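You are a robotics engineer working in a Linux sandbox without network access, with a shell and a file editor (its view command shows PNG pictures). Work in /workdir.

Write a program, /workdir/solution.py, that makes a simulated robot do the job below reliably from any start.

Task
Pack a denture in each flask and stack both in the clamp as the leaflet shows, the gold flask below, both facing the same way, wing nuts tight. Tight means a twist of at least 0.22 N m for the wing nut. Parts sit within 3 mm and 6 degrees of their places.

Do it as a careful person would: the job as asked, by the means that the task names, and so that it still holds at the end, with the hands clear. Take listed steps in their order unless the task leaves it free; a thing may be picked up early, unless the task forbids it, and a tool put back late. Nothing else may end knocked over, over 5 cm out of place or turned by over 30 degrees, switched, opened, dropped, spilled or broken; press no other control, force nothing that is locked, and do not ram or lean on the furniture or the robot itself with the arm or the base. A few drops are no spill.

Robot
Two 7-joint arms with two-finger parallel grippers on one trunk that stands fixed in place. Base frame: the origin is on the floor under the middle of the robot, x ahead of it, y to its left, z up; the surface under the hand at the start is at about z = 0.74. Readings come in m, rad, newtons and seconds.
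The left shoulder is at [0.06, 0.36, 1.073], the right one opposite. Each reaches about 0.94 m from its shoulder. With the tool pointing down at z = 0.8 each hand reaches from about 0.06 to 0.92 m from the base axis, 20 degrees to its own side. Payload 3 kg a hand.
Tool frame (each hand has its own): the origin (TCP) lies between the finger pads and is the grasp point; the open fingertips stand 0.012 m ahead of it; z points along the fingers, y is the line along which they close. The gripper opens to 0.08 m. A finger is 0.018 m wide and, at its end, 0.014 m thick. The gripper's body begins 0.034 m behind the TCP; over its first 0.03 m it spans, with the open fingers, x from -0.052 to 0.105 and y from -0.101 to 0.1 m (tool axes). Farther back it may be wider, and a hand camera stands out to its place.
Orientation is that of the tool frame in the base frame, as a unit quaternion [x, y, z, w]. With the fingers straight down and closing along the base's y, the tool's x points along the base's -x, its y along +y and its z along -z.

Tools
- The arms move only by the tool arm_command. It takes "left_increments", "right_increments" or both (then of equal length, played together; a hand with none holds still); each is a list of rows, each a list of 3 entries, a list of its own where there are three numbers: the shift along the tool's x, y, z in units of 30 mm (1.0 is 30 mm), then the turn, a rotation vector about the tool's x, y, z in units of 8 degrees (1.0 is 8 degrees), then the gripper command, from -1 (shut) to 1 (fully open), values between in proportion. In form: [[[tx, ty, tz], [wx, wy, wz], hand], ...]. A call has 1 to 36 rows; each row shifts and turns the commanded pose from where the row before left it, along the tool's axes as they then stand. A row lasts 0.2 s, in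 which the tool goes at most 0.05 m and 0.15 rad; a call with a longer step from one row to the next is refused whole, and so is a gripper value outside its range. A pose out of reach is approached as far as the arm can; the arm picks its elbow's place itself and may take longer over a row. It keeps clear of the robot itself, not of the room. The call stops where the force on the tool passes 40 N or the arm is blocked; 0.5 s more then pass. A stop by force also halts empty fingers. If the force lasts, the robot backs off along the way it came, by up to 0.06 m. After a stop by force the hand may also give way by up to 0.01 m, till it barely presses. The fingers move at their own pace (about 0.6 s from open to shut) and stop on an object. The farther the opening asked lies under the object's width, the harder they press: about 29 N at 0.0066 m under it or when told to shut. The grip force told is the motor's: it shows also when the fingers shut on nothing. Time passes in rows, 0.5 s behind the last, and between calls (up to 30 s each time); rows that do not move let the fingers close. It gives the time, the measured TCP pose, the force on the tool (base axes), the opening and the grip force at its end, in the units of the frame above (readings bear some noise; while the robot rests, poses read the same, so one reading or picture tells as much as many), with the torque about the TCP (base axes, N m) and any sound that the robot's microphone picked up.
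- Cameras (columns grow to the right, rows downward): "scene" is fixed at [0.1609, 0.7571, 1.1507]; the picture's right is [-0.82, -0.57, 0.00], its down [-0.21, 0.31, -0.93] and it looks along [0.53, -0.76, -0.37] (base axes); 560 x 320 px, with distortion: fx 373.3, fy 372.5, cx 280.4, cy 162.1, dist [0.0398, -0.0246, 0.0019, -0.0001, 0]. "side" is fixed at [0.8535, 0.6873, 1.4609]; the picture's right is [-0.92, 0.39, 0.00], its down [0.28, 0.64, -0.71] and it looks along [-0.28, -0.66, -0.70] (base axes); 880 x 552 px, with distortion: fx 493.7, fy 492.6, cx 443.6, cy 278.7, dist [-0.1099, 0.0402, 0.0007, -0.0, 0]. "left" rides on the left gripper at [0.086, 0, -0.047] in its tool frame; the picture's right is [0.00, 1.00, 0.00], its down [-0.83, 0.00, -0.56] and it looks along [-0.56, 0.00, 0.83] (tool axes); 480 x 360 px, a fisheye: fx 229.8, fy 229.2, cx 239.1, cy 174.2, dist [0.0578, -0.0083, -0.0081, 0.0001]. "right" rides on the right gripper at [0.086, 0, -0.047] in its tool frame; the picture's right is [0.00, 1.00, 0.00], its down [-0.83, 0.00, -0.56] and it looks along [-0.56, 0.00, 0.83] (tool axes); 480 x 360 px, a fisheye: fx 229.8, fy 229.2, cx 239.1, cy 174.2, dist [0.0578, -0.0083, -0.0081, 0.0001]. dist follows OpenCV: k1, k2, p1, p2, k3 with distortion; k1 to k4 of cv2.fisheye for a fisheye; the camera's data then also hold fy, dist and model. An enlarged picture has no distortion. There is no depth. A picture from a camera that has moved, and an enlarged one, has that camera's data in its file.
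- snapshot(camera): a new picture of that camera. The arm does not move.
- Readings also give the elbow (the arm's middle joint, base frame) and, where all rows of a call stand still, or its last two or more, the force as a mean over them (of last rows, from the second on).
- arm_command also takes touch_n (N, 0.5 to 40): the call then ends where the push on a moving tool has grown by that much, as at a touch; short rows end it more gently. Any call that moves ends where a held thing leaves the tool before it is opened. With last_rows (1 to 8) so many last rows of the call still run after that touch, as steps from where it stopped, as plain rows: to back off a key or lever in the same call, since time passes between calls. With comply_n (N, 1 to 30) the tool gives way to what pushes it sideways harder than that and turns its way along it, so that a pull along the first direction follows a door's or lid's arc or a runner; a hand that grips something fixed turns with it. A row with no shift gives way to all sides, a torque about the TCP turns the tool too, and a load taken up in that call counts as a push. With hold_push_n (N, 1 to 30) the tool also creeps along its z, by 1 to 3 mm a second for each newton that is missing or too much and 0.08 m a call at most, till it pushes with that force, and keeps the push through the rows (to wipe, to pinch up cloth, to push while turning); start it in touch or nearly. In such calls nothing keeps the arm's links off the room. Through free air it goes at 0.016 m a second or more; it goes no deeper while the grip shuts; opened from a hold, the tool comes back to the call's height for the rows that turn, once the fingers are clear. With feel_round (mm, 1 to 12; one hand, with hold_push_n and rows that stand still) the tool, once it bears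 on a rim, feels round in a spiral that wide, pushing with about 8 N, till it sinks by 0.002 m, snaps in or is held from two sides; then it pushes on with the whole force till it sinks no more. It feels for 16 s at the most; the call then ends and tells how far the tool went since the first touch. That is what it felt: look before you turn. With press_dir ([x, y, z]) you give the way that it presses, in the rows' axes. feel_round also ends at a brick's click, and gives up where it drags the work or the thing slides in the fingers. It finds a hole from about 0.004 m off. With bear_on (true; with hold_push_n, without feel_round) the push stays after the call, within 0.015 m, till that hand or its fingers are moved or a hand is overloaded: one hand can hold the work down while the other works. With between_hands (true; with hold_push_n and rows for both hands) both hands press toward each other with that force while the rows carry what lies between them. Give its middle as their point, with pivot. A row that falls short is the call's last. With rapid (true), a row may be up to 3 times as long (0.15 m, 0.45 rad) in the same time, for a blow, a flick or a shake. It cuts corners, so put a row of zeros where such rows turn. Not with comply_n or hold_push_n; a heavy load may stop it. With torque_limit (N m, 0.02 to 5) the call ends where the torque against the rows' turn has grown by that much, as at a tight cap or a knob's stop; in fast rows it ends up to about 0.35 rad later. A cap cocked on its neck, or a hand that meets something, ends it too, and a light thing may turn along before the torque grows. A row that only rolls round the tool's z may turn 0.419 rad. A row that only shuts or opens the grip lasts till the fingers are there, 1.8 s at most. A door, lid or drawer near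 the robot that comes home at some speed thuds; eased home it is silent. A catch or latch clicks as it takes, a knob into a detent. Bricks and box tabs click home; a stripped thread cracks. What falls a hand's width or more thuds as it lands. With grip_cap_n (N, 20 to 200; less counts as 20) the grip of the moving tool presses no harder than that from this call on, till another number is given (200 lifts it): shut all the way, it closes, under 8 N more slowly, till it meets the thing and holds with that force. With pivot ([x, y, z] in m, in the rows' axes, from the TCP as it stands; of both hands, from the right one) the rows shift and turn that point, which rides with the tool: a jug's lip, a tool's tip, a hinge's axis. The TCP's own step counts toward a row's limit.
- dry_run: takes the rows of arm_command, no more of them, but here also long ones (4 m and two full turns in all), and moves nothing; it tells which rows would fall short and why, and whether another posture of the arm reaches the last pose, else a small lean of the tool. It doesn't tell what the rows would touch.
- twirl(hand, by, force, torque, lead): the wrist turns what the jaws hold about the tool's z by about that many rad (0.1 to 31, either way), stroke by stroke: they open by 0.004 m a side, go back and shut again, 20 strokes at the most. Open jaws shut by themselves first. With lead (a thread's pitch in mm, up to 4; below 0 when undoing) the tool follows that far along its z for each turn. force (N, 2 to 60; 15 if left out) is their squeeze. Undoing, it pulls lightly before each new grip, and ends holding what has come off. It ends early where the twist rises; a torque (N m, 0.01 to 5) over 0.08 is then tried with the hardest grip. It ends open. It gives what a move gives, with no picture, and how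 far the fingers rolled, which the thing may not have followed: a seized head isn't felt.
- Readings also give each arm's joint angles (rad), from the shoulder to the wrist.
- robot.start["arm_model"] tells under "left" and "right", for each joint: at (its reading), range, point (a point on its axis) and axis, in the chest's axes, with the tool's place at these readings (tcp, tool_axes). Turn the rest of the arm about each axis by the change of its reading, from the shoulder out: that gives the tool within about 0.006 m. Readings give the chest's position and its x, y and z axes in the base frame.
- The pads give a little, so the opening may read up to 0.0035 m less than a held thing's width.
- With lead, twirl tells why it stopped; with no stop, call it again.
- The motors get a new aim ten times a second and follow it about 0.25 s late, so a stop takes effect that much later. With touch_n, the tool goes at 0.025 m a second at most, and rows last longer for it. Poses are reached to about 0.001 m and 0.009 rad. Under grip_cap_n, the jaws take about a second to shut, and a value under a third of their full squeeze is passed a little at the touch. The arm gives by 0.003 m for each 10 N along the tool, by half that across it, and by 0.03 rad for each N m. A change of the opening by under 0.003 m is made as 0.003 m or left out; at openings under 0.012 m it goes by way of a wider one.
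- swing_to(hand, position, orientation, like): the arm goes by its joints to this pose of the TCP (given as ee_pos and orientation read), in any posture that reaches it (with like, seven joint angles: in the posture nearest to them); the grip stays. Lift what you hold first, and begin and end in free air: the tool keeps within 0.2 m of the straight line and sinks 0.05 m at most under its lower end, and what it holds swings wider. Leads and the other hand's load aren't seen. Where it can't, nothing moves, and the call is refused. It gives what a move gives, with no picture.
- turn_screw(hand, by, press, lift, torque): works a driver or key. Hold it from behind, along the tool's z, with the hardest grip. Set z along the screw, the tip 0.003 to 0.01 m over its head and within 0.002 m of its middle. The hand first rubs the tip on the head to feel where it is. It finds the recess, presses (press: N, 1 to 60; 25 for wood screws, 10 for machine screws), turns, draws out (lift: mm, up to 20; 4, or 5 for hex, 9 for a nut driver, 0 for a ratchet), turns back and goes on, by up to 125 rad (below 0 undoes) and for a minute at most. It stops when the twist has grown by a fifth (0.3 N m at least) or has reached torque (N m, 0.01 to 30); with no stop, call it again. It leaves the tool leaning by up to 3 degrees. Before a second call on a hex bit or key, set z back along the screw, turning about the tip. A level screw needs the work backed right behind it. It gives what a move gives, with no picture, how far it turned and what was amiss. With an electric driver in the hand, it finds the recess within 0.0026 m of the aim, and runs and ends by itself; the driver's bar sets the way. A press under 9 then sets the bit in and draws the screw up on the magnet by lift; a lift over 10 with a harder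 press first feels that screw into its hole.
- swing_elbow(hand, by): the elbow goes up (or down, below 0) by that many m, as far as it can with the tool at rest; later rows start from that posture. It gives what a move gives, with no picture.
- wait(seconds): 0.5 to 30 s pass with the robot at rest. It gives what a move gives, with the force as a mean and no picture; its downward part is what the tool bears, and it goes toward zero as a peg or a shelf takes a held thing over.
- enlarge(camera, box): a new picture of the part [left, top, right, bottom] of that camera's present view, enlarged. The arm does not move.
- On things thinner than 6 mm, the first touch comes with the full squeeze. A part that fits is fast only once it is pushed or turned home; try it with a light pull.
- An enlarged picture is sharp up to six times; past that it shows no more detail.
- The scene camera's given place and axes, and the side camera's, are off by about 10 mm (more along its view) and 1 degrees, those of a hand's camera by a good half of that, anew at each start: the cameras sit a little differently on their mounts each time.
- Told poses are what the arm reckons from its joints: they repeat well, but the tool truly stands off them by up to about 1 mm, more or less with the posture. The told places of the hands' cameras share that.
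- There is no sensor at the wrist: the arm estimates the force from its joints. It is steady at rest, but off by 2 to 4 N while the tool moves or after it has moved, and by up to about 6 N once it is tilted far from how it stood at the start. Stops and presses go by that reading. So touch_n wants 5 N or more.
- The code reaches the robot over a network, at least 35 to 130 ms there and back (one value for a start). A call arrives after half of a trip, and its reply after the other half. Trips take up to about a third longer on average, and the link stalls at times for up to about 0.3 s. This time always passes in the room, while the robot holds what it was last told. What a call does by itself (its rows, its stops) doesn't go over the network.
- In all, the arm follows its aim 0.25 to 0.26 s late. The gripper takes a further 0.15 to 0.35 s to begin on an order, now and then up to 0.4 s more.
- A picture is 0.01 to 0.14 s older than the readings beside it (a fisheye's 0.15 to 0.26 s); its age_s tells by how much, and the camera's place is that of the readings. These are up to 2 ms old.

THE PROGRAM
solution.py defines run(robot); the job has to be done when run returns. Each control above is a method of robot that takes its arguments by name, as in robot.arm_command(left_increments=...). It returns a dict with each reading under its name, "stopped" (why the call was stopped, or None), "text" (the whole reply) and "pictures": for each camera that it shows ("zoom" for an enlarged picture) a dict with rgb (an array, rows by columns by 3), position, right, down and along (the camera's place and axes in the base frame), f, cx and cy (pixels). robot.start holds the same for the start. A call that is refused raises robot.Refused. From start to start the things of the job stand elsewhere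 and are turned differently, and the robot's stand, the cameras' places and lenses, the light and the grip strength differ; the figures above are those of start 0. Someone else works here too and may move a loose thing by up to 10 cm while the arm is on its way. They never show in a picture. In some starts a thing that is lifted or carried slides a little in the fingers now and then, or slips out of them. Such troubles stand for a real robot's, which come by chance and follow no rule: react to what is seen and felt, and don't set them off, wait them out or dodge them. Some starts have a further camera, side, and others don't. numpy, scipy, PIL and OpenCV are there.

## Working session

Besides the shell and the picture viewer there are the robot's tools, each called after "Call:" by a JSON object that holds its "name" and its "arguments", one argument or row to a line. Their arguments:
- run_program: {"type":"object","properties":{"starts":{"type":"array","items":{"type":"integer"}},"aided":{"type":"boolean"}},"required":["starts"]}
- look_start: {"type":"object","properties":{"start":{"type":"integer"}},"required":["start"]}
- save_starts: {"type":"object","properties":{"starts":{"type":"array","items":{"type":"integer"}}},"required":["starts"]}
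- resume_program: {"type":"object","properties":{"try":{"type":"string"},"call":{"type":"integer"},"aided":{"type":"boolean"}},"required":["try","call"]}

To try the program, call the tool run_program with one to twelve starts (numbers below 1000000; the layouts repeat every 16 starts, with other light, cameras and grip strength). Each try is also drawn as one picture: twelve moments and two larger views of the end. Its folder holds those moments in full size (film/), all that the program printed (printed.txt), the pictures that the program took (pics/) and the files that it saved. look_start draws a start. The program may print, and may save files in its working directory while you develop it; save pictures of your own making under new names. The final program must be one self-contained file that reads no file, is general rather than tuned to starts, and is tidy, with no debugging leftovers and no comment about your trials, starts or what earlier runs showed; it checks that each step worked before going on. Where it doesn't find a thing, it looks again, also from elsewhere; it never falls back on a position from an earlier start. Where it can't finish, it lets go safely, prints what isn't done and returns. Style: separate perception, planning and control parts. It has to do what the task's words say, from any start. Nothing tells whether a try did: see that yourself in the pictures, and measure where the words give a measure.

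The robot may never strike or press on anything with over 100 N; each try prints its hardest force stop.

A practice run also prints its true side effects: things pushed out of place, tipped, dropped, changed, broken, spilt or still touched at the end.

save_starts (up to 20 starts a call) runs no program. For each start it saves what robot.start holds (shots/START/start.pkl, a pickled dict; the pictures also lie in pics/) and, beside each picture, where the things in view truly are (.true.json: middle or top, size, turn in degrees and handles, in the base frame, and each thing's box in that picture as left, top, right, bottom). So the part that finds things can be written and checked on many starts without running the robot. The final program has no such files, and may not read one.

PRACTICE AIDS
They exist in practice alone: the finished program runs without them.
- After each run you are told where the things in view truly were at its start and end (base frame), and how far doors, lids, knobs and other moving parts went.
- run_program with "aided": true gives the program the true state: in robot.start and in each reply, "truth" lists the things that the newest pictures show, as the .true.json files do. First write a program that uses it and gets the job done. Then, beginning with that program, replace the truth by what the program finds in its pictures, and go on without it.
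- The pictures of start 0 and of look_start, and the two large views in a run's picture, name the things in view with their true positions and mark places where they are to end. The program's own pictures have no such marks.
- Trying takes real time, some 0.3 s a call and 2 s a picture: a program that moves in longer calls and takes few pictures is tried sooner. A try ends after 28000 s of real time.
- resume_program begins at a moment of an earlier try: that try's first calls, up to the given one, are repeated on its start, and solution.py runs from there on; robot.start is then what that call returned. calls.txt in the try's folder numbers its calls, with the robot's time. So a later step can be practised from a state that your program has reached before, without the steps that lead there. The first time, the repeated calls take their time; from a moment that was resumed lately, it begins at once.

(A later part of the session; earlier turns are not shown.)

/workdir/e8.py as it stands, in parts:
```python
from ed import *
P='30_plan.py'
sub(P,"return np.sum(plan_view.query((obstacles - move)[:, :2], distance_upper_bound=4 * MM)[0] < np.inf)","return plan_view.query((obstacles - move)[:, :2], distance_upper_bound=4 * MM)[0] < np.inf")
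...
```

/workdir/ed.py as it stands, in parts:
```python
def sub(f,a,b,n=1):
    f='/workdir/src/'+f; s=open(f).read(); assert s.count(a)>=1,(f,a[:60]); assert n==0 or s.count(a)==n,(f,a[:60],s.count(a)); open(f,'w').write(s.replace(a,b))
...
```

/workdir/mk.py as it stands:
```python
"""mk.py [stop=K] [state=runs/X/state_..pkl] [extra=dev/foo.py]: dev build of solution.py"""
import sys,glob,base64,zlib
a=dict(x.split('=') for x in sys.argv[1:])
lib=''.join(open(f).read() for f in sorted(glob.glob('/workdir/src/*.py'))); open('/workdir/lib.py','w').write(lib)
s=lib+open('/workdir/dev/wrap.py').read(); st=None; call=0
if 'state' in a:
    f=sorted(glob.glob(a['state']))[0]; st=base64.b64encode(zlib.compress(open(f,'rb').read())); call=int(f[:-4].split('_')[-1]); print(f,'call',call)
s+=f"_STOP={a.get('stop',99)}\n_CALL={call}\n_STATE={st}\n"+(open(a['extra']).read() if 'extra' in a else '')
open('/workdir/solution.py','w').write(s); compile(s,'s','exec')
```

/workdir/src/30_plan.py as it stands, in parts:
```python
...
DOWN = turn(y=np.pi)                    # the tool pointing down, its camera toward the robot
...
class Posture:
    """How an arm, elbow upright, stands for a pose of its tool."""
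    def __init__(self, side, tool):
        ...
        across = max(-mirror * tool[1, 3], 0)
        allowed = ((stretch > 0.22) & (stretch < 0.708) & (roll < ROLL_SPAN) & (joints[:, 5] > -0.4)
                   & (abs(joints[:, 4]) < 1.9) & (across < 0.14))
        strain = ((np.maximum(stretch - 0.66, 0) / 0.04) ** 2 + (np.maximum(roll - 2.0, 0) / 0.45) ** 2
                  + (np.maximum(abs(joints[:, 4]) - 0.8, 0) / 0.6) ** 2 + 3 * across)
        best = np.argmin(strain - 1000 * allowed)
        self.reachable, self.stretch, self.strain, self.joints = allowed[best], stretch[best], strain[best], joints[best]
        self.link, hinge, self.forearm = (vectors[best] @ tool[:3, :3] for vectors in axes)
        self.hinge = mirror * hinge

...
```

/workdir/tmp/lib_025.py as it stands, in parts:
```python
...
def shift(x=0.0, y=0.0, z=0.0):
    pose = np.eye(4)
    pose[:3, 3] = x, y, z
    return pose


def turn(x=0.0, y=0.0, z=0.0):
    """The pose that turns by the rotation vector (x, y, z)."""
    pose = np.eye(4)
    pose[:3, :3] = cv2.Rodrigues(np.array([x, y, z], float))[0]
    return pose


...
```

Call:
{"name": "run_program", "arguments": {
  "starts": [12,13,14,15,7,2,1,8,29,31]
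}}

```text
start 12: the program ran to its end; ended at 1185 s after 892 calls; force stops 0; side effects: none; picture: runs/026_start12/film.png
truly, at the start (base frame, m): flask clamp middle [0.607, 0.075, 0.843], turned -90.0 degrees; gold flask bottom middle [0.467, 0.249, 0.756], turned -107.0 degrees; knock-out disc middle [0.825, 0.343, 0.747], turned 96.0 degrees; plaster mould middle [0.459, 0.372, 0.754], turned 80.0 degrees; upper denture middle [0.744, 0.233, 0.748], turned -71.0 degrees; gold flask top middle [0.651, 0.223, 0.758], turned -90.0 degrees; gold flask lid middle [0.668, 0.358, 0.749], turned -91.0 degrees; silver flask bottom middle [0.402, -0.05, 0.756], turned -18.0 degrees; knock-out disc middle [0.733, -0.255, 0.747], turned -20.0 degrees; plaster mould middle [0.471, -0.219, 0.754], turned -177.0 degrees; upper denture middle [0.775, -0.148, 0.748], turned -106.0 degrees; silver flask top middle [0.572, -0.08, 0.758], turned -107.0 degrees; silver flask lid middle [0.626, -0.299, 0.749], turned -168.0 degrees; pressure bar middle [0.707, 0.07, 0.746], turned -87.0 degrees; red spring middle [0.815, 0.397, 0.751], turned 20.0 degrees; thick washer middle [0.483, 0.064, 0.743], turned -2.0 degrees
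truly, at the end (base frame, m): flask clamp middle [0.611, 0.078, 0.843], turned -86.0 degrees; gold flask bottom middle [0.611, 0.078, 0.77], turned 94.0 degrees; knock-out disc middle [0.611, 0.078, 0.769], turned -91.0 degrees; plaster mould middle [0.611, 0.077, 0.781], turned 93.0 degrees; upper denture middle [0.61, 0.077, 0.795], turned 93.0 degrees; gold flask top middle [0.651, 0.223, 0.758], turned -90.0 degrees; gold flask lid middle [0.668, 0.358, 0.749], turned -91.0 degrees; silver flask bottom middle [0.402, -0.05, 0.756], turned -18.0 degrees; knock-out disc middle [0.733, -0.255, 0.747], turned -20.0 degrees; plaster mould middle [0.471, -0.219, 0.754], turned -177.0 degrees; upper denture middle [0.775, -0.148, 0.748], turned -106.0 degrees; silver flask top middle [0.572, -0.08, 0.758], turned -107.0 degrees; silver flask lid middle [0.626, -0.299, 0.749], turned -168.0 degrees; pressure bar middle [0.707, 0.07, 0.746], turned -87.0 degrees; red spring middle [0.815, 0.397, 0.751], turned 20.0 degrees; thick washer middle [0.483, 0.064, 0.743], turned -2.0 degrees
Not done: fit the gold flask top, fit the gold flask lid, fit the silver flask bottom, fit the gold knock-out disc, fit the gold plaster mould, fit the red denture, fit the silver flask top, fit the s

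start 13: the program ran to its end; ended at 933 s after 735 calls; force stops 0; side effects: none; picture: runs/026_start13/film.png
truly, at the start (base frame, m): flask clamp middle [0.651, 0.022, 0.843], turned -92.0 degrees; gold flask bottom middle [0.537, 0.201, 0.756], turned -99.0 degrees; knock-out disc middle [0.84, 0.316, 0.747], turned 51.0 degrees; plaster mould middle [0.523, 0.341, 0.754], turned 112.0 degrees; upper denture middle [0.798, 0.156, 0.748], turned -82.0 degrees; gold flask top middle [0.711, 0.173, 0.758], turned -89.0 degrees; gold flask lid middle [0.7, 0.299, 0.749], turned 116.0 degrees; silver flask bottom middle [0.511, -0.171, 0.756], turned 139.0 degrees; knock-out disc middle [0.843, -0.273, 0.747], turned 75.0 degrees; plaster mould middle [0.556, -0.319, 0.754], turned 97.0 degrees; upper denture middle [0.809, -0.175, 0.748], turned 141.0 degrees; silver flask top middle [0.692, -0.155, 0.758], turned -119.0 degrees; silver flask lid middle [0.672, -0.363, 0.749], turned -107.0 degrees; pressure bar middle [0.747, 0.015, 0.746], turned -90.0 degrees; red spring middle [0.855, 0.081, 0.761], turned -90.0 degrees; thick washer middle [0.793, 0.081, 0.751], turned 81.0 degrees
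truly, at the end (base frame, m): flask clamp middle [0.65, 0.022, 0.843], turned -91.0 degrees; gold flask bottom middle [0.65, 0.023, 0.77], turned -92.0 degrees; knock-out disc middle [0.651, 0.023, 0.769], turned 40.0 degrees; plaster mould middle [0.65, 0.023, 0.781], turned -92.0 degrees; upper denture middle [0.798, 0.156, 0.748], turned -82.0 degrees; gold flask top middle [0.711, 0.173, 0.758], turned -89.0 degrees; gold flask lid middle [0.7, 0.299, 0.749], turned 116.0 degrees; silver flask bottom middle [0.511, -0.171, 0.756], turned 139.0 degrees; knock-out disc middle [0.843, -0.273, 0.747], turned 75.0 degrees; plaster mould middle [0.556, -0.319, 0.754], turned 97.0 degrees; upper denture middle [0.809, -0.175, 0.748], turned 141.0 degrees; silver flask top middle [0.692, -0.155, 0.758], turned -119.0 degrees; silver flask lid middle [0.672, -0.363, 0.749], turned -107.0 degrees; pressure bar middle [0.747, 0.015, 0.746], turned -90.0 degrees; red spring middle [0.855, 0.081, 0.761], turned -90.0 degrees; thick washer middle [0.793, 0.081, 0.751], turned 81.0 degrees
Not done: fit the red denture, fit the gold flask top, fit the gold flask lid, fit the silver flask bottom, fit the gold knock-out disc, fit the gold plaster mould, fit the red denture, fit the silver

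start 14: the program ran to its end; ended at 1380 s after 1091 calls; force stops 0; side effects: none; picture: runs/026_start14/film.png
truly, at the start (base frame, m): flask clamp middle [0.569, 0.105, 0.843], turned 3.0 degrees; gold flask bottom middle [0.523, 0.227, 0.756], turned -85.0 degrees; knock-out disc middle [0.872, 0.378, 0.747], turned 29.0 degrees; plaster mould middle [0.335, 0.219, 0.754], turned -59.0 degrees; upper denture middle [0.782, 0.262, 0.748], turned 84.0 degrees; gold flask top middle [0.669, 0.227, 0.758], turned -90.0 degrees; gold flask lid middle [0.588, 0.362, 0.749], turned 99.0 degrees; silver flask bottom middle [0.515, -0.097, 0.756], turned 66.0 degrees; knock-out disc middle [0.862, -0.193, 0.747], turned -107.0 degrees; plaster mould middle [0.508, -0.254, 0.754], turned -136.0 degrees; upper denture middle [0.794, -0.073, 0.748], turned -88.0 degrees; silver flask top middle [0.67, -0.137, 0.758], turned -103.0 degrees; silver flask lid middle [0.685, -0.286, 0.749], turned -56.0 degrees; pressure bar middle [0.702, 0.024, 0.746], turned -88.0 degrees; red spring middle [0.76, 0.197, 0.751], turned -78.0 degrees; thick washer middle [0.779, 0.087, 0.753], turned -39.0 degrees
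truly, at the end (base frame, m): flask clamp middle [0.569, 0.105, 0.843], turned 3.0 degrees; gold flask bottom middle [0.57, 0.105, 0.77], turned 3.0 degrees; knock-out disc middle [0.57, 0.105, 0.769], turned -173.0 degrees; plaster mould middle [0.57, 0.105, 0.781], turned 2.0 degrees; upper denture middle [0.57, 0.105, 0.795], turned 3.0 degrees; gold flask top middle [0.57, 0.105, 0.799], turned 3.0 degrees; gold flask lid middle [0.57, 0.105, 0.82], turned 3.0 degrees; silver flask bottom middle [0.57, 0.105, 0.838], turned 3.0 degrees; knock-out disc middle [0.571, 0.105, 0.837], turned 160.0 degrees; plaster mould middle [0.57, 0.105, 0.849], turned 3.0 degrees; upper denture middle [0.57, 0.106, 0.863], turned 3.0 degrees; silver flask top middle [0.57, 0.105, 0.867], turned 3.0 degrees; silver flask lid middle [0.569, 0.105, 0.888], turned 3.0 degrees; pressure bar middle [0.569, 0.105, 0.896], turned 3.0 degrees; red spring middle [0.761, 0.197, 0.751], turned -77.0 degrees; thick washer middle [0.779, 0.087, 0.753], turned -39.0 degrees
Not done: fit the red spring, fit the silver washer, fit the silver washer, fit the gold wing nut, fit the gold wing nut, tighten the wing nuts.

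start 15: the program ran to its end; ended at 1649 s after 1308 calls; force stops 0; side effects: none; picture: runs/026_start15/film.png
truly, at the start (base frame, m): flask clamp middle [0.649, 0.022, 0.843], turned -97.0 degrees; gold flask bottom middle [0.511, 0.035, 0.756], turned -59.0 degrees; knock-out disc middle [0.842, 0.222, 0.747], turned 93.0 degrees; plaster mould middle [0.459, 0.224, 0.754], turned -156.0 degrees; upper denture middle [0.59, 0.236, 0.748], turned 13.0 degrees; gold flask top middle [0.723, 0.175, 0.758], turned -93.0 degrees; gold flask lid middle [0.76, 0.311, 0.749], turned -96.0 degrees; silver flask bottom middle [0.554, -0.144, 0.756], turned -89.0 degrees; knock-out disc middle [0.805, -0.301, 0.747], turned 56.0 degrees; plaster mould middle [0.566, -0.302, 0.754], turned 107.0 degrees; upper denture middle [0.815, -0.198, 0.748], turned 87.0 degrees; silver flask top middle [0.681, -0.168, 0.758], turned -109.0 degrees; silver flask lid middle [0.692, -0.347, 0.749], turned 116.0 degrees; pressure bar middle [0.756, 0.013, 0.746], turned -91.0 degrees; red spring middle [0.783, -0.137, 0.751], turned -135.0 degrees; thick washer middle [0.885, 0.276, 0.743], turned -172.0 degrees
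truly, at the end (base frame, m): flask clamp middle [0.65, 0.023, 0.843], turned -97.0 degrees; gold flask bottom middle [0.65, 0.022, 0.77], turned -96.0 degrees; knock-out disc middle [0.65, 0.023, 0.769], turned 54.0 degrees; plaster mould middle [0.65, 0.022, 0.781], turned -96.0 degrees; upper denture middle [0.652, 0.022, 0.795], turned -96.0 degrees; gold flask top middle [0.65, 0.023, 0.799], turned -96.0 degrees; gold flask lid middle [0.651, 0.022, 0.82], turned -96.0 degrees; silver flask bottom middle [0.651, 0.022, 0.838], turned -97.0 degrees; knock-out disc middle [0.651, 0.022, 0.837], turned 169.0 degrees; plaster mould middle [0.652, 0.022, 0.849], turned -97.0 degrees; upper denture middle [0.653, 0.022, 0.863], turned -97.0 degrees; silver flask top middle [0.651, 0.022, 0.867], turned -96.0 degrees; silver flask lid middle [0.65, 0.022, 0.888], turned -97.0 degrees; pressure bar middle [0.65, 0.022, 0.896], turned 83.0 degrees; red spring middle [0.783, -0.137, 0.751], turned -135.0 degrees; thick washer middle [0.885, 0.276, 0.743], turned -172.0 degrees
Not done: fit the red spring, fit the red spring, fit the silver washer, fit the silver washer, fit the gold wing nut, fit the gold wing nut, tighten the wing nuts.

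start 7: the program ran to its end; ended at 1306 s after 1006 calls; force stops 0; side effects: none; picture: runs/026_start7/film.png
truly, at the start (base frame, m): flask clamp middle [0.599, 0.012, 0.843], turned -93.0 degrees; gold flask bottom middle [0.55, 0.198, 0.756], turned -121.0 degrees; knock-out disc middle [0.577, 0.315, 0.747], turned 60.0 degrees; plaster mould middle [0.468, 0.35, 0.754], turned -126.0 degrees; upper denture middle [0.838, 0.369, 0.748], turned -99.0 degrees; gold flask top middle [0.668, 0.168, 0.758], turned -89.0 degrees; gold flask lid middle [0.677, 0.278, 0.749], turned -92.0 degrees; silver flask bottom middle [0.42, -0.068, 0.756], turned 173.0 degrees; knock-out disc middle [0.594, -0.265, 0.747], turned -13.0 degrees; plaster mould middle [0.488, -0.253, 0.754], turned -115.0 degrees; upper denture middle [0.724, -0.159, 0.748], turned 96.0 degrees; silver flask top middle [0.841, -0.334, 0.758], turned 119.0 degrees; silver flask lid middle [0.679, -0.402, 0.749], turned -50.0 degrees; pressure bar middle [0.7, -0.021, 0.746], turned -94.0 degrees; red spring middle [0.792, 0.163, 0.751], turned 126.0 degrees; thick washer middle [0.803, 0.101, 0.751], turned -136.0 degrees
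truly, at the end (base frame, m): flask clamp middle [0.599, 0.012, 0.843], turned -93.0 degrees; gold flask bottom middle [0.6, 0.012, 0.77], turned 87.0 degrees; knock-out disc middle [0.6, 0.012, 0.769], turned -128.0 degrees; plaster mould middle [0.6, 0.012, 0.781], turned 87.0 degrees; upper denture middle [0.6, 0.012, 0.795], turned 87.0 degrees; gold flask top middle [0.6, 0.012, 0.799], turned 87.0 degrees; gold flask lid middle [0.601, 0.012, 0.82], turned 87.0 degrees; silver flask bottom middle [0.601, 0.012, 0.838], turned 87.0 degrees; knock-out disc middle [0.602, 0.011, 0.837], turned -45.0 degrees; plaster mould middle [0.602, 0.012, 0.849], turned 87.0 degrees; upper denture middle [0.601, 0.013, 0.863], turned 87.0 degrees; silver flask top middle [0.602, 0.012, 0.867], turned 87.0 degrees; silver flask lid middle [0.602, 0.012, 0.888], turned 87.0 degrees; pressure bar middle [0.7, -0.021, 0.746], turned -94.0 degrees; red spring middle [0.792, 0.163, 0.751], turned 126.0 degrees; thick washer middle [0.803, 0.101, 0.751], turned -136.0 degrees
Not done: fit the blue pressure bar, fit the red spring, fit the red spring, fit the silver washer, fit the silver washer, fit the gold wing nut, fit the gold wing nut, tighten the wing nuts.

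start 2: the program ran to its end; ended at 1856 s after 1374 calls; force stops 0; side effects: none; picture: runs/026_start2/film.png
truly, at the start (base frame, m): flask clamp middle [0.494, 0.014, 0.843], turned 171.0 degrees; gold flask bottom middle [0.449, 0.182, 0.756], turned -87.0 degrees; knock-out disc middle [0.77, 0.287, 0.747], turned -113.0 degrees; plaster mould middle [0.45, 0.402, 0.754], turned -39.0 degrees; upper denture middle [0.768, 0.211, 0.748], turned 1.0 degrees; gold flask top middle [0.6, 0.239, 0.758], turned -93.0 degrees; gold flask lid middle [0.676, 0.361, 0.749], turned -85.0 degrees; silver flask bottom middle [0.422, -0.127, 0.756], turned -46.0 degrees; knock-out disc middle [0.588, -0.144, 0.747], turned 178.0 degrees; plaster mould middle [0.552, -0.251, 0.754], turned -112.0 degrees; upper denture middle [0.77, -0.112, 0.748], turned -101.0 degrees; silver flask top middle [0.675, -0.093, 0.758], turned -98.0 degrees; silver flask lid middle [0.757, -0.311, 0.749], turned 159.0 degrees; pressure bar middle [0.697, 0.065, 0.746], turned -90.0 degrees; red spring middle [0.784, 0.342, 0.751], turned -9.0 degrees; thick washer middle [0.748, 0.277, 0.747], turned 169.0 degrees
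truly, at the end (base frame, m): flask clamp middle [0.496, 0.018, 0.843], turned 168.0 degrees; gold flask bottom middle [0.496, 0.017, 0.77], turned -12.0 degrees; knock-out disc middle [0.496, 0.017, 0.769], turned -119.0 degrees; plaster mould middle [0.496, 0.017, 0.781], turned -12.0 degrees; upper denture middle [0.496, 0.018, 0.795], turned -12.0 degrees; gold flask top middle [0.496, 0.017, 0.799], turned -12.0 degrees; gold flask lid middle [0.496, 0.017, 0.82], turned -12.0 degrees; silver flask bottom middle [0.497, 0.016, 0.838], turned -12.0 degrees; knock-out disc middle [0.496, 0.016, 0.837], turned 108.0 degrees; plaster mould middle [0.497, 0.017, 0.849], turned -12.0 degrees; upper denture middle [0.498, 0.018, 0.863], turned -12.0 degrees; silver flask top middle [0.497, 0.017, 0.867], turned -12.0 degrees; silver flask lid middle [0.497, 0.017, 0.888], turned -12.0 degrees; pressure bar middle [0.497, 0.018, 0.896], turned 168.0 degrees; red spring middle [0.557, 0.004, 0.913], turned -12.0 degrees; thick washer middle [0.436, 0.031, 0.927], turned 107.0 degrees
Not done: fit the gold wing nut, tighten the wing nuts.

start 1: the program ran to its end; ended at 1635 s after 1239 calls; force stops 0; side effects: none; picture: runs/026_start1/film.png
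truly, at the start (base frame, m): flask clamp middle [0.594, 0.011, 0.843], turned -94.0 degrees; gold flask bottom middle [0.459, 0.148, 0.756], turned -94.0 degrees; knock-out disc middle [0.783, 0.154, 0.747], turned 22.0 degrees; plaster mould middle [0.486, 0.332, 0.754], turned -72.0 degrees; upper denture middle [0.83, 0.344, 0.748], turned 9.0 degrees; gold flask top middle [0.669, 0.177, 0.758], turned -90.0 degrees; gold flask lid middle [0.656, 0.294, 0.749], turned 168.0 degrees; silver flask bottom middle [0.438, 0.024, 0.756], turned -67.0 degrees; knock-out disc middle [0.606, -0.211, 0.747], turned -130.0 degrees; plaster mould middle [0.451, -0.135, 0.754], turned -82.0 degrees; upper denture middle [0.762, -0.154, 0.748], turned 170.0 degrees; silver flask top middle [0.485, -0.298, 0.758], turned -101.0 degrees; silver flask lid middle [0.734, -0.402, 0.749], turned -91.0 degrees; pressure bar middle [0.697, 0.015, 0.746], turned -90.0 degrees; red spring middle [0.521, -0.121, 0.751], turned -159.0 degrees; thick washer middle [0.523, -0.195, 0.743], turned -50.0 degrees
truly, at the end (base frame, m): flask clamp middle [0.597, 0.008, 0.843], turned -97.0 degrees; gold flask bottom middle [0.597, 0.008, 0.77], turned -95.0 degrees; knock-out disc middle [0.597, 0.009, 0.769], turned -115.0 degrees; plaster mould middle [0.597, 0.008, 0.781], turned -94.0 degrees; upper denture middle [0.597, 0.009, 0.795], turned -95.0 degrees; gold flask top middle [0.597, 0.008, 0.799], turned -95.0 degrees; gold flask lid middle [0.598, 0.008, 0.82], turned -95.0 degrees; silver flask bottom middle [0.598, 0.008, 0.838], turned -95.0 degrees; knock-out disc middle [0.599, 0.008, 0.837], turned -110.0 degrees; plaster mould middle [0.598, 0.009, 0.849], turned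 -95.0 degrees; upper denture middle [0.6, 0.009, 0.863], turned -95.0 degrees; silver flask top middle [0.598, 0.008, 0.867], turned -95.0 degrees; silver flask lid middle [0.598, 0.009, 0.888], turned -96.0 degrees; pressure bar middle [0.597, 0.008, 0.896], turned 83.0 degrees; red spring middle [0.59, -0.053, 0.913], turned -154.0 degrees; thick washer middle [0.589, -0.053, 0.927], turned 3.0 degrees
Not done: fit the silver washer, fit the gold wing nut, fit the gold wing nut, tighten the wing nuts.

start 8: the program ran to its end; ended at 1526 s after 1098 calls; force stops 0; side effects: none; picture: runs/026_start8/film.png
truly, at the start (base frame, m): flask clamp middle [0.577, -0.002, 0.843], turned 1.0 degrees; gold flask bottom middle [0.528, 0.143, 0.756], turned -91.0 degrees; knock-out disc middle [0.827, 0.234, 0.747], turned -110.0 degrees; plaster mould middle [0.576, 0.276, 0.754], turned -162.0 degrees; upper denture middle [0.826, 0.16, 0.748], turned -99.0 degrees; gold flask top middle [0.682, 0.14, 0.758], turned -91.0 degrees; gold flask lid middle [0.735, 0.258, 0.749], turned -88.0 degrees; silver flask bottom middle [0.473, -0.14, 0.756], turned 44.0 degrees; knock-out disc middle [0.722, -0.356, 0.747], turned -90.0 degrees; plaster mould middle [0.52, -0.31, 0.754], turned -28.0 degrees; upper denture middle [0.846, -0.193, 0.748], turned -98.0 degrees; silver flask top middle [0.71, -0.185, 0.758], turned 171.0 degrees; silver flask lid middle [0.826, -0.414, 0.749], turned 42.0 degrees; pressure bar middle [0.732, -0.032, 0.746], turned -104.0 degrees; red spring middle [0.817, -0.101, 0.761], turned -60.0 degrees; thick washer middle [0.573, -0.119, 0.743], turned 71.0 degrees
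truly, at the end (base frame, m): flask clamp middle [0.584, -0.011, 0.843], turned 9.0 degrees; gold flask bottom middle [0.584, -0.011, 0.77], turned 9.0 degrees; knock-out disc middle [0.585, -0.011, 0.769], turned 88.0 degrees; plaster mould middle [0.585, -0.011, 0.781], turned 10.0 degrees; upper denture middle [0.585, -0.01, 0.795], turned 10.0 degrees; gold flask top middle [0.585, -0.011, 0.799], turned 10.0 degrees; gold flask lid middle [0.585, -0.011, 0.82], turned 10.0 degrees; silver flask bottom middle [0.585, -0.01, 0.838], turned 10.0 degrees; knock-out disc middle [0.585, -0.01, 0.837], turned -140.0 degrees; plaster mould middle [0.585, -0.01, 0.849], turned 10.0 degrees; upper denture middle [0.585, -0.009, 0.863], turned 10.0 degrees; silver flask top middle [0.585, -0.01, 0.867], turned 10.0 degrees; silver flask lid middle [0.586, -0.01, 0.888], turned 11.0 degrees; pressure bar middle [0.732, -0.032, 0.746], turned -104.0 degrees; red spring middle [0.817, -0.101, 0.761], turned -60.0 degrees; thick washer middle [0.573, -0.119, 0.743], turned 71.0 degrees
Not done: fit the blue pressure bar, fit the red spring, fit the red spring, fit the silver washer, fit the silver washer, fit the gold wing nut, fit the gold wing nut, tighten the wing nuts.

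start 29: the program ran to its end; ended at 946 s after 727 calls; force stops 0; side effects: none; picture: runs/026_start29/film.png
truly, at the start (base frame, m): flask clamp middle [0.651, 0.022, 0.843], turned -92.0 degrees; gold flask bottom middle [0.537, 0.201, 0.756], turned -99.0 degrees; knock-out disc middle [0.84, 0.316, 0.747], turned 51.0 degrees; plaster mould middle [0.523, 0.34, 0.754], turned 112.0 degrees; upper denture middle [0.798, 0.156, 0.748], turned -82.0 degrees; gold flask top middle [0.711, 0.173, 0.758], turned -89.0 degrees; gold flask lid middle [0.7, 0.299, 0.749], turned 116.0 degrees; silver flask bottom middle [0.511, -0.171, 0.756], turned 139.0 degrees; knock-out disc middle [0.843, -0.274, 0.747], turned 75.0 degrees; plaster mould middle [0.556, -0.319, 0.754], turned 97.0 degrees; upper denture middle [0.809, -0.175, 0.748], turned 141.0 degrees; silver flask top middle [0.691, -0.156, 0.758], turned -119.0 degrees; silver flask lid middle [0.672, -0.364, 0.749], turned -107.0 degrees; pressure bar middle [0.747, 0.015, 0.746], turned -90.0 degrees; red spring middle [0.855, 0.081, 0.761], turned -90.0 degrees; thick washer middle [0.793, 0.08, 0.751], turned 81.0 degrees
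truly, at the end (base frame, m): flask clamp middle [0.65, 0.022, 0.843], turned -92.0 degrees; gold flask bottom middle [0.65, 0.022, 0.77], turned -91.0 degrees; knock-out disc middle [0.651, 0.023, 0.769], turned 100.0 degrees; plaster mould middle [0.65, 0.022, 0.781], turned -91.0 degrees; upper denture middle [0.798, 0.156, 0.748], turned -82.0 degrees; gold flask top middle [0.711, 0.173, 0.758], turned -89.0 degrees; gold flask lid middle [0.7, 0.299, 0.749], turned 116.0 degrees; silver flask bottom middle [0.511, -0.171, 0.756], turned 139.0 degrees; knock-out disc middle [0.843, -0.274, 0.747], turned 75.0 degrees; plaster mould middle [0.556, -0.319, 0.754], turned 97.0 degrees; upper denture middle [0.809, -0.175, 0.748], turned 141.0 degrees; silver flask top middle [0.691, -0.156, 0.758], turned -119.0 degrees; silver flask lid middle [0.672, -0.364, 0.749], turned -107.0 degrees; pressure bar middle [0.747, 0.015, 0.746], turned -90.0 degrees; red spring middle [0.855, 0.081, 0.761], turned -90.0 degrees; thick washer middle [0.793, 0.08, 0.751], turned 81.0 degrees
Not done: fit the red denture, fit the gold flask top, fit the gold flask lid, fit the silver flask bottom, fit the gold knock-out disc, fit the gold plaster mould, fit the red denture, fit the silver

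start 31: the program ran to its end; ended at 1376 s after 1022 calls; force stops 1, the hardest at 40 N; side effects: none; picture: runs/026_start31/film.png
truly, at the start (base frame, m): flask clamp middle [0.649, 0.022, 0.843], turned -97.0 degrees; gold flask bottom middle [0.511, 0.034, 0.756], turned -59.0 degrees; knock-out disc middle [0.842, 0.222, 0.747], turned 93.0 degrees; plaster mould middle [0.459, 0.223, 0.754], turned -156.0 degrees; upper denture middle [0.591, 0.236, 0.748], turned 12.0 degrees; gold flask top middle [0.723, 0.175, 0.758], turned -93.0 degrees; gold flask lid middle [0.76, 0.31, 0.749], turned -96.0 degrees; silver flask bottom middle [0.554, -0.144, 0.756], turned -89.0 degrees; knock-out disc middle [0.805, -0.301, 0.747], turned 56.0 degrees; plaster mould middle [0.566, -0.302, 0.754], turned 107.0 degrees; upper denture middle [0.815, -0.198, 0.748], turned 87.0 degrees; silver flask top middle [0.681, -0.169, 0.758], turned -109.0 degrees; silver flask lid middle [0.692, -0.347, 0.749], turned 116.0 degrees; pressure bar middle [0.756, 0.013, 0.746], turned -91.0 degrees; red spring middle [0.783, -0.137, 0.751], turned -135.0 degrees; thick washer middle [0.885, 0.275, 0.743], turned -172.0 degrees
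truly, at the end (base frame, m): flask clamp middle [0.649, 0.022, 0.843], turned -97.0 degrees; gold flask bottom middle [0.649, 0.022, 0.77], turned -97.0 degrees; knock-out disc middle [0.65, 0.022, 0.769], turned 146.0 degrees; plaster mould middle [0.649, 0.021, 0.781], turned -97.0 degrees; upper denture middle [0.65, 0.021, 0.795], turned -97.0 degrees; gold flask top middle [0.649, 0.021, 0.799], turned -96.0 degrees; gold flask lid middle [0.65, 0.022, 0.82], turned -96.0 degrees; silver flask bottom middle [0.65, 0.022, 0.838], turned -97.0 degrees; knock-out disc middle [0.65, 0.021, 0.837], turned 19.0 degrees; plaster mould middle [0.651, 0.022, 0.849], turned -97.0 degrees; upper denture middle [0.652, 0.022, 0.863], turned -97.0 degrees; silver flask top middle [0.65, 0.022, 0.867], turned -97.0 degrees; silver flask lid middle [0.651, 0.022, 0.888], turned -97.0 degrees; pressure bar middle [0.756, 0.013, 0.746], turned -91.0 degrees; red spring middle [0.783, -0.137, 0.751], turned -135.0 degrees; thick washer middle [0.885, 0.275, 0.743], turned -172.0 degrees
Not done: fit the blue pressure bar, fit the red spring, fit the red spring, fit the silver washer, fit the silver washer, fit the gold wing nut, fit the gold wing nut, tighten the wing nuts.
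```

```bash
cd /workdir; for d in runs/026_start*; do echo $d; grep -E "MISHAP|REFUSED" $d/log.txt | sed -E 's/^ *//' | awk '{n=$1; $1=""; if($0==p){printf " %s",n}else{printf "\n  %s: %s",substr($0,1,130),n}; p=$0}' | sed 's/MISHAP //' | grep -v '^$'; done
```

```text
runs/026_start1
   swing_to it found no way there; nothing moved: REFUSED
   the washer isn't where it was pushed: #631
   the washer isn't where it was: #718 #804 #889 #976 #1064 #1150 #1236
runs/026_start12
   the plaster mould isn't where it was: #164
   the denture won't go home: #307
   something is in the way of the flask top: #357 #370 #458 #546 #632 #718 #804 #890
runs/026_start13
   something is in the way of the denture: #202 #214 #300 #386 #472 #558 #644 #733
runs/026_start14
   swing_to it found no way there; nothing moved: REFUSED
   the post isn't where it was: #521
   something is in the way of the spring: #574 #621 #637 #728
   the left arm was stopped: stopped in row 1 (left hand): the arm was blocked (forearm on something outside); the commanded : #729
   something is in the way of the spring: #818 #908 #999 #1088
runs/026_start15
   the plaster mould slipped out of the fingers: #171
   the right arm was stopped: stopped in row 1 (right hand): the arm was blocked (forearm on something outside); the commande: #515
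   something is in the way of the pressure bar: #530
   the pressure bar isn't where it was: #639
   something is in the way of the right hand: #758
   the right arm was stopped: stopped in row 1 (right hand): the arm was blocked (forearm on something outside); the commande: #773 #862 #951 #1041 #1130 #1219
   something is in the way of the right hand: #1306
runs/026_start2
   the washer slipped out of the fingers: #146
   something is in the way of the pressure bar: #583
   swing_to it found no way there; nothing moved: REFUSED
   something is in the way of the wing nut: #767
   something is in the way of the left hand: #835 #848 #936 #1023 #1110 #1197 #1284 #1371
runs/026_start29
   something is in the way of the denture: #197 #208 #295 #381 #467 #553 #639 #725
runs/026_start31
   the left arm was stopped: stopped in row 1 (left hand): the force on the tool passed its limit at 40 N (the readings are f: #186
   the right arm was stopped: stopped in row 1 (right hand): the arm was blocked (forearm on something outside); the commande: #488
   something is in the way of the pressure bar: #503
   the right arm was stopped: stopped in row 1 (right hand): the arm was blocked (forearm on something outside); the commande: #589 #676 #762 #848 #934 #1020
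runs/026_start7
   the right arm was stopped: stopped in row 1 (right hand): the arm was blocked (forearm on something outside); the commande: #481
   something is in the way of the pressure bar: #493
   the right arm was stopped: stopped in row 1 (right hand): the arm was blocked (forearm on something outside); the commande: #579 #664 #749 #834 #919 #1004
runs/026_start8
   the right arm was stopped: stopped in row 1 (right hand): the arm was blocked (forearm on something outside); the commande: #557
   something is in the way of the pressure bar: #570 #660 #749 #835 #924 #1010 #1096
```

```bash
cd /workdir && cat ctx.py jt.py | head -40; python ctx.py 026 13:192-216 12:348-372 7:474-495 14:566-576 2:760-768 | cut -c1-190
```

```text
"""ctx.py RUN start:from-to ...: log lines between calls"""
import sys,re
for a in sys.argv[2:]:
    st,r=a.split(':'); lo,hi=map(int,r.split('-')); n=0; print('==',a)
    for l in open(f'/workdir/runs/{sys.argv[1]}_start{st}/log.txt'):
        m=re.match(r'  #(\d+)|STEP .* call (\d+)',l); n=int(m[1] or m[2]) if m else n
        if lo<=n<=hi and not l.startswith(('Trouble','Not done')) and '/track' not in l and 'check_lo/' not in l and 'look_bac/' not in l and 'fit_part/look' not in l:
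            print(re.sub(r' d\[.*|-?0\.0 -?0\.0 (?=\S+\])','',l.strip())[:150 if 'survey' not in l else 0] or '#%d survey '%n+' '.join(x for x in l.split()[2:] if not x.endswith('0.00'))[-230:])
"""jt.py RUN st:lo-hi : arm readings"""
from dv import *
from rp import replies
import sys
for a in sys.argv[2:]:
    st,r=a.split(':'); lo,hi=map(int,r.split('-'))
    for n,name,kw,r in replies(f'runs/{sys.argv[1]}_start{st}'):
        if lo<=n<=hi and 'left_orientation' in r:
            s='left' if 'left_increments' in kw or kw.get('hand')=='left' else 'right'
            print(n,s[0],name[:3],'t%.0f'%r['time'],(np.array(r[s+'_ee_pos'])*1000).round(),'F',np.round(r[s+'_force']),'q',np.round(r[s+'_joint angles'],1),'gap %.1f'%(r[s+'_finger_gap']*1000),np.round(kw['like'],1) if 'like' in kw else '',(r['stopped'] or '')[:18])
== 13:192-216
#194 => look_bac 0.88* 0.86 [650.8 22.7 766.4|-0.1 0.0 -92.3]
STEP 3 denture call 194 t=238 cpu=40
pick denture [796.8 156.8 740.0|-81.6] left lean 0 cost 5.0 ((-3.9, 3.2, 5.5), -50.7) -> [2.5 -4.9 13.7|-39.3]
#198 => track 0.82* 0.82 [798.1 156.2 741.2|-82.4]
#200 => track 0.81* 0.81 [797.9 156.3 740.1|-82.7]
#202 STOP stopped in row 6 (left hand): the arm was blocked (forearm on something outside); the commanded pose is now th
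#202 TEXT "urn about the tool's z of: [3.316, -2.793]\nthe left forearm leant on something, up to 20 N\nchest position: [0.0001, -0.0, 1.073]\nchest a
#202 MISHAP something is in the way of the denture
#203 TEXT "urn about the tool's z of: [3.316, -2.618]\nthe left forearm leant on something, up to 7 N\nchest position: [0.0001, -0.0001, 1.073]\nchest
#207 inspect/fit_anyh DENTURE 0.80 [797.4 157.0 739.0|-82.7]
STEP 3 denture call 207 t=256 cpu=41
pick denture [797.4 157.0 740.0|-82.7] left lean 0 cost 2.9 ((0, 8, 5.5), 0) -> [-8.0 -0.0 13.7|90.0]
#210 => track 0.87* 0.88 [797.3 156.2 742.3|-82.6]
#212 => track 0.76* 0.76 [797.5 156.1 740.7|-82.4]
#214 STOP stopped in row 5 (left hand): the arm was blocked; the commanded pose is now the measured one
#214 TEXT "urn about the tool's z of: [1.047, -5.061]\nthe left forearm leant on something, up to 14 N\nchest position: [-0.0, -0.0001, 1.073]\nchest 
#214 MISHAP something is in the way of the denture
== 12:348-372
#349 => look_bac 0.74* 0.71 [611.0 76.4 787.0|93.4]
STEP 4 flask top call 349 t=498 cpu=80
pick flask top [650.4 222.1 740.0|-90.0] left lean 0 cost 4.2 ((0, 38.6, 32.5), 90) -> [0.0 38.6 40.8|-180.0]
#353 => track 0.84* 0.84 [650.6 222.0 740.4|0.0 -0.1 -90.1]
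#355 => track 0.82* 0.83 [651.0 222.6 740.5|-0.0 0.2 -89.9]
#357 TEXT "urn about the tool's z of: [6.109, -0.873]\nthe left forearm leant on something, up to 25 N\nchest position: [-0.0007, 0.0002, 1.0729]\nche
#357 MISHAP something is in the way of the flask top
#358 TEXT "urn about the tool's z of: [5.934, -0.349]\nthe left forearm leant on something, up to 25 N\nchest position: [0.0001, 0.0001, 1.0731]\nches
#363 inspect/fit_anyh TOP 0.86 [650.5 222.4 739.5|-90.0]
STEP 4 flask top call 363 t=520 cpu=81
pick flask top [650.5 222.4 740.0|-90.0] left lean 10 cost 7.1 ((0, 38.6, 32.5), 90) -> [-9.1 -38.6 41.0|9.9 0.0 0.0]
#366 => track 0.86* 0.86 [650.9 222.1 740.9|0.0 0.1 -90.0]
#368 => track 0.85* 0.85 [651.2 222.1 740.4|0.0 0.1 -90.1]
#370 TEXT "turn about the tool's z of: [2.793, -3.84]\nthe left forearm leant on something, up to 39 N\nchest position: [-0.0012, -0.0, 1.0729]\nchest
#370 MISHAP something is in the way of the flask top
#371 TEXT "turn about the tool's z of: [2.618, -3.84]\nthe left forearm leant on something, up to 39 N\nchest position: [0.0001, -0.0001, 1.073]\nches
== 7:474-495
#474 => look_bac 0.84* 0.74 [601.2 12.6 877.3|87.0]
STEP 12 pressure bar call 474 t=608 cpu=68
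pick pressure bar [701.2 -21.0 740.0|86.0] right lean 5 cost 13.4 ((-60, 0, 6), 90) -> [-65.7 0.0 19.9|-5.0 0.0 0.0]
#478 => track 0.93* 0.94 [700.6 -20.5 739.9|85.8]
#479 TEXT "rn about the tool's z of: [3.665, -2.967]\nthe right forearm leant on something, up to 9 N\nchest position: [-0.0, 0.0, 1.0728]\nchest axes
#480 => track 0.94* 0.93 [700.4 -20.3 739.6|0.0 0.1 85.9]
#481 STOP stopped in row 1 (right hand): the arm was blocked (forearm on something outside); the commanded pose is now t
#481 TEXT "rn about the tool's z of: [3.665, -2.967]\nthe right forearm leant on something, up to 46 N\nchest position: [-0.0, 0.0, 1.0728]\nchest axe
#481 MISHAP the right arm was stopped: stopped in row 1 (right hand): the arm was blocked (forearm on something outside); the commanded pose is now th
#482 TEXT "rn about the tool's z of: [3.491, -2.618]\nthe right forearm leant on something, up to 8 N\nchest position: [-0.0, 0.0, 1.0728]\nchest axes
#486 inspect/fit_anyh BAR 0.94 [700.6 -20.3 739.1|86.1]
STEP 12 pressure bar call 486 t=635 cpu=79
pick pressure bar [700.8 -20.3 740.0|86.1] right lean 20 cost 13.9 ((-60, 0, 6), 90) -> [54.3 -0.0 36.1|19.6 0.0 -180.0]
#489 => track 0.98* 0.98 [700.7 -20.9 741.3|85.8]
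#491 => track 0.97* 0.97 [700.6 -21.2 740.6|85.9]
#493 STOP stopped in row 6 (right hand): the arm was blocked; the commanded pose is now the measured one
#493 TEXT "rn about the tool's z of: [0.698, -6.109]\nthe right forearm leant on something, up to 33 N\nchest position: [0.0001, 0.0, 1.0728]\nchest a
#493 MISHAP something is in the way of the pressure bar
#494 TEXT "rn about the tool's z of: [0.349, -6.109]\nthe right forearm leant on something, up to 5 N\nchest position: [0.0003, 0.0001, 1.0728]\nchest
== 14:566-576
#568 inspect/fit_anyh SPRING 0.78 [760.8 196.8 738.5|5.0]
#568 inspect/fit_anyh SPRING 0.64 [762.1 194.6 738.3|-5.4 6.4 -15.8]
pick spring [760.3 196.9 740.0|5.0] left lean 0 cost 1.5 ((0, 0, 15), 45) -> [0.0 0.0 19.8|45.0]
#570 => track 0.92* 0.93 [759.7 196.4 741.4|6.5]
#572 => track 0.87* 0.88 [759.7 196.6 740.8|9.7]
#574 STOP stopped in row 6 (left hand): the arm was blocked (forearm on something outside); the commanded pose is now th
#574 TEXT "urn about the tool's z of: [3.665, -2.793]\nthe left forearm leant on something, up to 41 N\nchest position: [-0.0001, 0.0001, 1.0732]\nche
#574 MISHAP something is in the way of the spring
#575 TEXT "urn about the tool's z of: [3.491, -2.618]\nthe left forearm leant on something, up to 5 N\nchest position: [0.0002, 0.0002, 1.0732]\nchest
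== 2:760-768
#760 inspect/fit_anyh NUT 0.79 [636.5 59.7 741.1|163.6]
#760 inspect/fit_anyh NUT 0.79 [636.6 59.7 741.1|-0.4 0.2 163.6]
pick wing nut [636.5 59.7 740.0|163.6] left lean 0 cost 1.6 ((0, 0, 5), 90) -> [0.0 0.0 12.8|0.0]
#763 => track 0.85* 0.86 [636.3 59.4 740.1|163.1]
#765 => track 0.75* 0.77 [637.2 59.1 740.6|163.1]
#767 STOP stopped in row 5 (left hand): the arm was blocked (forearm on something outside); the commanded pose is now th
#767 TEXT "urn about the tool's z of: [1.222, -5.585]\nthe left forearm leant on something, up to 46 N\nchest position: [-0.0001, -0.0001, 1.073]\nche
#767 MISHAP something is in the way of the wing nut
```

```bash
cd /workdir && export OMP_NUM_THREADS=1 && cat > t10.py <<'E'
from dv import *
import sys, importlib.util
spec=importlib.util.spec_from_file_location('old','tmp/lib_025.py'); old=importlib.util.module_from_spec(spec); sys.modules['old']=old; spec.loader.exec_module(old)
for side,T in (('left',shift(.8,.15,.76)@turn(z=.4)@DOWN),('right',shift(.7,-.05,.76)@turn(.3,-.2)@turn(z=-1)@DOWN)):
    for P in (Posture(side,T),old.Posture(side,T)): print(side,P.link,P.hinge,P.forearm)
E
python t10.py; python - <<'E'
from ed import *
sub('30_plan.py',"self.hinge = mirror * hinge","self.hinge = -mirror * hinge        # toward the side on which the forearm bulges")
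E
python mk.py
python ctx.py 026 1:615-720 12:158-166 12:295-308 14:512-521 31:176-187 | cut -c1-170
(timeout 500 python t5.py 13 7 0 1 3 4 5 6 > tmp/a.txt 2>&1 &); timeout 500 python t5.py 15 2 8 9 10 11 12 14 > tmp/b.txt 2>&1; sleep 45; cat tmp/a.txt tmp/b.txt
```

```text
left [-0.78  -0.626  0.   ] [-0.626  0.78   0.   ] [-0.63  -0.506  0.589]
left [-0.78  -0.626 -0.   ] [ 0.626 -0.78   0.   ] [-0.631 -0.506  0.588]
right [-0.603  0.798 -0.   ] [-0.798 -0.603  0.   ] [-0.188  0.248  0.95 ]
right [-0.578  0.816  0.   ] [ 0.816  0.578 -0.   ] [-0.19   0.245  0.951]
== 1:615-720
#618 inspect/fit_anyh WASHER 0.37 [742.5 -24.9 746.3|-0.6]
#618 inspect/fit_anyh WASHER 0.74 [746.8 -24.8 747.5|-44.7 -0.1 -0.7]
#622 => track 0.74* 0.16 [746.7 -25.4 750.9|-45.0 -0.1 -0.0]
#631 inspect/fit_anyh WASHER 0.18 [712.3 -16.7 747.4|-2.0]
#631 inspect/fit_anyh WASHER 0.41 [708.8 -17.1 748.8|48.1 3.7 3.8]
#631 MISHAP the washer isn't where it was pushed
#635 inspect/fit_anyh WASHER 0.19 [711.7 -16.9 745.4|-0.6]
#635 inspect/fit_anyh WASHER 0.41 [709.0 -17.2 746.9|45.6 2.9 1.8]
#710 survey 14)0.76 washer(715,-9)0.76 board(884,20)0.58 board(884,56)0.56 board(884,134)0.50 board(884,-33)0.50 nut(856,-8)0.42 nut(665,396)0.41 nut(665,438)0.41 washer(
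STEP 16 washer call 710 t=880 cpu=125
#715 inspect/fit_anyh WASHER 0.55 [714.8 480.0 757.5|-2.1]
#715 inspect/fit_anyh WASHER 0.57 [715.0 479.3 757.6|-2.9 7.8 4.9]
pick washer [714.8 480.0 757.4|-2.1] left lean 0 cost 2.1 ((0, 0, 3.5), 135) -> [0.0 -0.0 12.7|-45.0]
#718 => track 0.35* 0.33 [715.2 480.6 756.8|-1.4]
#718 MISHAP the washer isn't where it was
== 12:158-166
#158 => look_bac 0.91* 0.76 [606.2 74.9 762.7|84.6]
STEP 2 plaster mould call 158 t=202 cpu=36
pick plaster mould [457.7 371.8 740.0|80.1] left lean 0 cost 2.9 ((3.9, 3.2, 23.5), 50.7) -> [-1.0 4.9 32.1|-140.7]
#162 => track 0.93* 0.93 [458.6 371.9 741.1|80.1]
#164 => track 0.07* 0.07 [455.1 374.4 740.1|84.2]
#164 MISHAP the plaster mould isn't where it was
== 12:295-308
#299 lower 9.1 F[ 1.  -4.2  1.3]
#300 FEEL ["left joints allow a turn about the tool's z of: [3.84, -3.142]", 'the left tool went since the first touch: [-0.0027, -0.0081, -0.0006]']
#302 lower 8.6 F[-0.6 -0.1  1.3]
#303 FEEL ["left joints allow a turn about the tool's z of: [3.84, -3.142]", 'the left tool went since the first touch: [0.0086, 0.0, -0.0001]']
#305 lower 8.2 F[-2.  -0.3  1.6]
#306 FEEL ["left joints allow a turn about the tool's z of: [3.84, -3.142]", 'the left tool went since the first touch: [0.0005, 0.0105, -0.0058]']
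#307 MISHAP the denture won't go home
== 14:512-521
#513 => check_lo 0.92* 0.92 [-15.1 0.0 13.7|0.0 -0.2 -0.2]
#513 => check_lo 0.92* 0.92 [-15.1 0.0 13.7|0.0 -0.2 -0.2]
#521 => track 0.85* 0.50 [508.0 102.9 946.1|14.5]
#521 => track 0.26* 0.13 [631.1 108.8 945.4|2.9]
#521 MISHAP the post isn't where it was
== 31:176-187
#179 => track 0.73* 0.73 [648.8 21.7 754.6|-96.6]
#181 => check_lo 0.83* 0.82 [-0.7 4.9 31.2|-0.2 0.0 -140.7]
#181 => check_lo 0.83* 0.82 [-0.7 4.9 31.2|-0.2 0.0 -140.7]
#184 lower 1.4 F[-0.2 -0.6 -0.1]
#185 open_to 59.5 gap 60.1 N 0 F[-0. -1. -0.] [651.2 16.9 799.5|0.0 0.3 -44.0]
#186 STOP stopped in row 1 (left hand): the force on the tool passed its limit at 40 N (the readings are from after the
#186 MISHAP the left arm was stopped: stopped in row 1 (left hand): the force on the tool passed its limit at 40 N (the readings are from after the st
13 101s den(798,157):Dl15/22t1>r3/0 lid(699,300):l11/5 bar(746,16):r21/45 spr(845,18):!l29/39Dl29/39 nohaul nosweept0>r2/0 spr(853,82):l10/24 was(793,81):Dl20/17 SWEEP[-18. -30.]=l28/21 SWEEP[-18.  30.]=l23/16t35>l2/0 nut(791,-82):Dr21/47t28>l2/0
7 20s bar(701,-21):r22/45 was(804,102):Dl23/11 SWEEP[-30.  18.]=l8/29t0>l2/0 nut(774,-18):Dr5/5t0>l2/0
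0 13s den(781,-113):!r22/10Dr4/0t0>l2/0 bar(689,84):l20/50 nut(777,-39):Dr7/7t0>l2/0
1 21s lid(657,293):l10/0 bar(697,15):l20/45 was(744,-26):Dr14/2t2>l2/0 nut(571,-121):Dr2/10t0>r2/0 nut(668,-123):Dr5/22t1>l2/0
3 23s dis(793,323):l10/25 den(797,226):!l16/0Dl2/0t0>l3/0 nut(651,119):Dl6/35t0>r2/0
4 17s dis(772,-189):Rr4/5t2 r2/0 bar(704,51):l23/50 nut(774,-56):Dr10/31t0>l1/0
5 14s dis(809,-301):Rr6/6t0 r3/0 bar(692,-58):r21/45 nut(686,47):Dl6/22t0>l2/0
6 38s den(681,215):l11/30 bar(701,66):l21/50 was(796,-24):Dr24/25 SWEEP[ 30. -18.]=NONE SWEEP[-18. -30.]=r22/22t0>l2/0
15 74s bar(756,14):!l24/50Dr15/30t0>r4/0 was(855,-6):DNONE HAUL[-31. -31.]r12/30=r10/20t0>r2/0 nut(855,131):Dl9/40t0>r2/0
2 24s dis(769,287):Rl3/0t0 l10/20 nut(636,60):Dl4/22t1>l2/0 nut(751,101):Dl2/0t0>l2/0
8 15s dis(827,234):Rl4/12t0 l9/22 den(826,160):!l27/50Dl4/10t0>l3/0 den(846,-193):Dr6/22t1>r2/0 bar(733,-32):!r24/45Dl10/30t0>l4/0 nut(783,91):Dl6/22t0>l1/0
9 15s den(724,206):l12/15 bar(693,75):r23/50
10 9s den(823,227):l10/0 den(823,-110):Dr5/22t1>r3/0 nut(694,131):Dl4/22t1>r2/0 nut(687,36):Dr6/35t0>r2/0
11 36s bar(653,54):!l21/45Dl12/25t0>l4/0 nut(797,-125):Dr4/22t1>r2/0 nut(814,97):Dl5/10t0>l2/0
12 14s den(743,232):!l14/20Dl3/10t0>l3/0 bar(706,70):l24/50 nut(496,15):Dr2/0t0>l1/0
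14 17s dis(873,378):l12/25 dis(861,-193):r12/22 den(794,-73):!r26/45Dr8/10t0>l2/0
```

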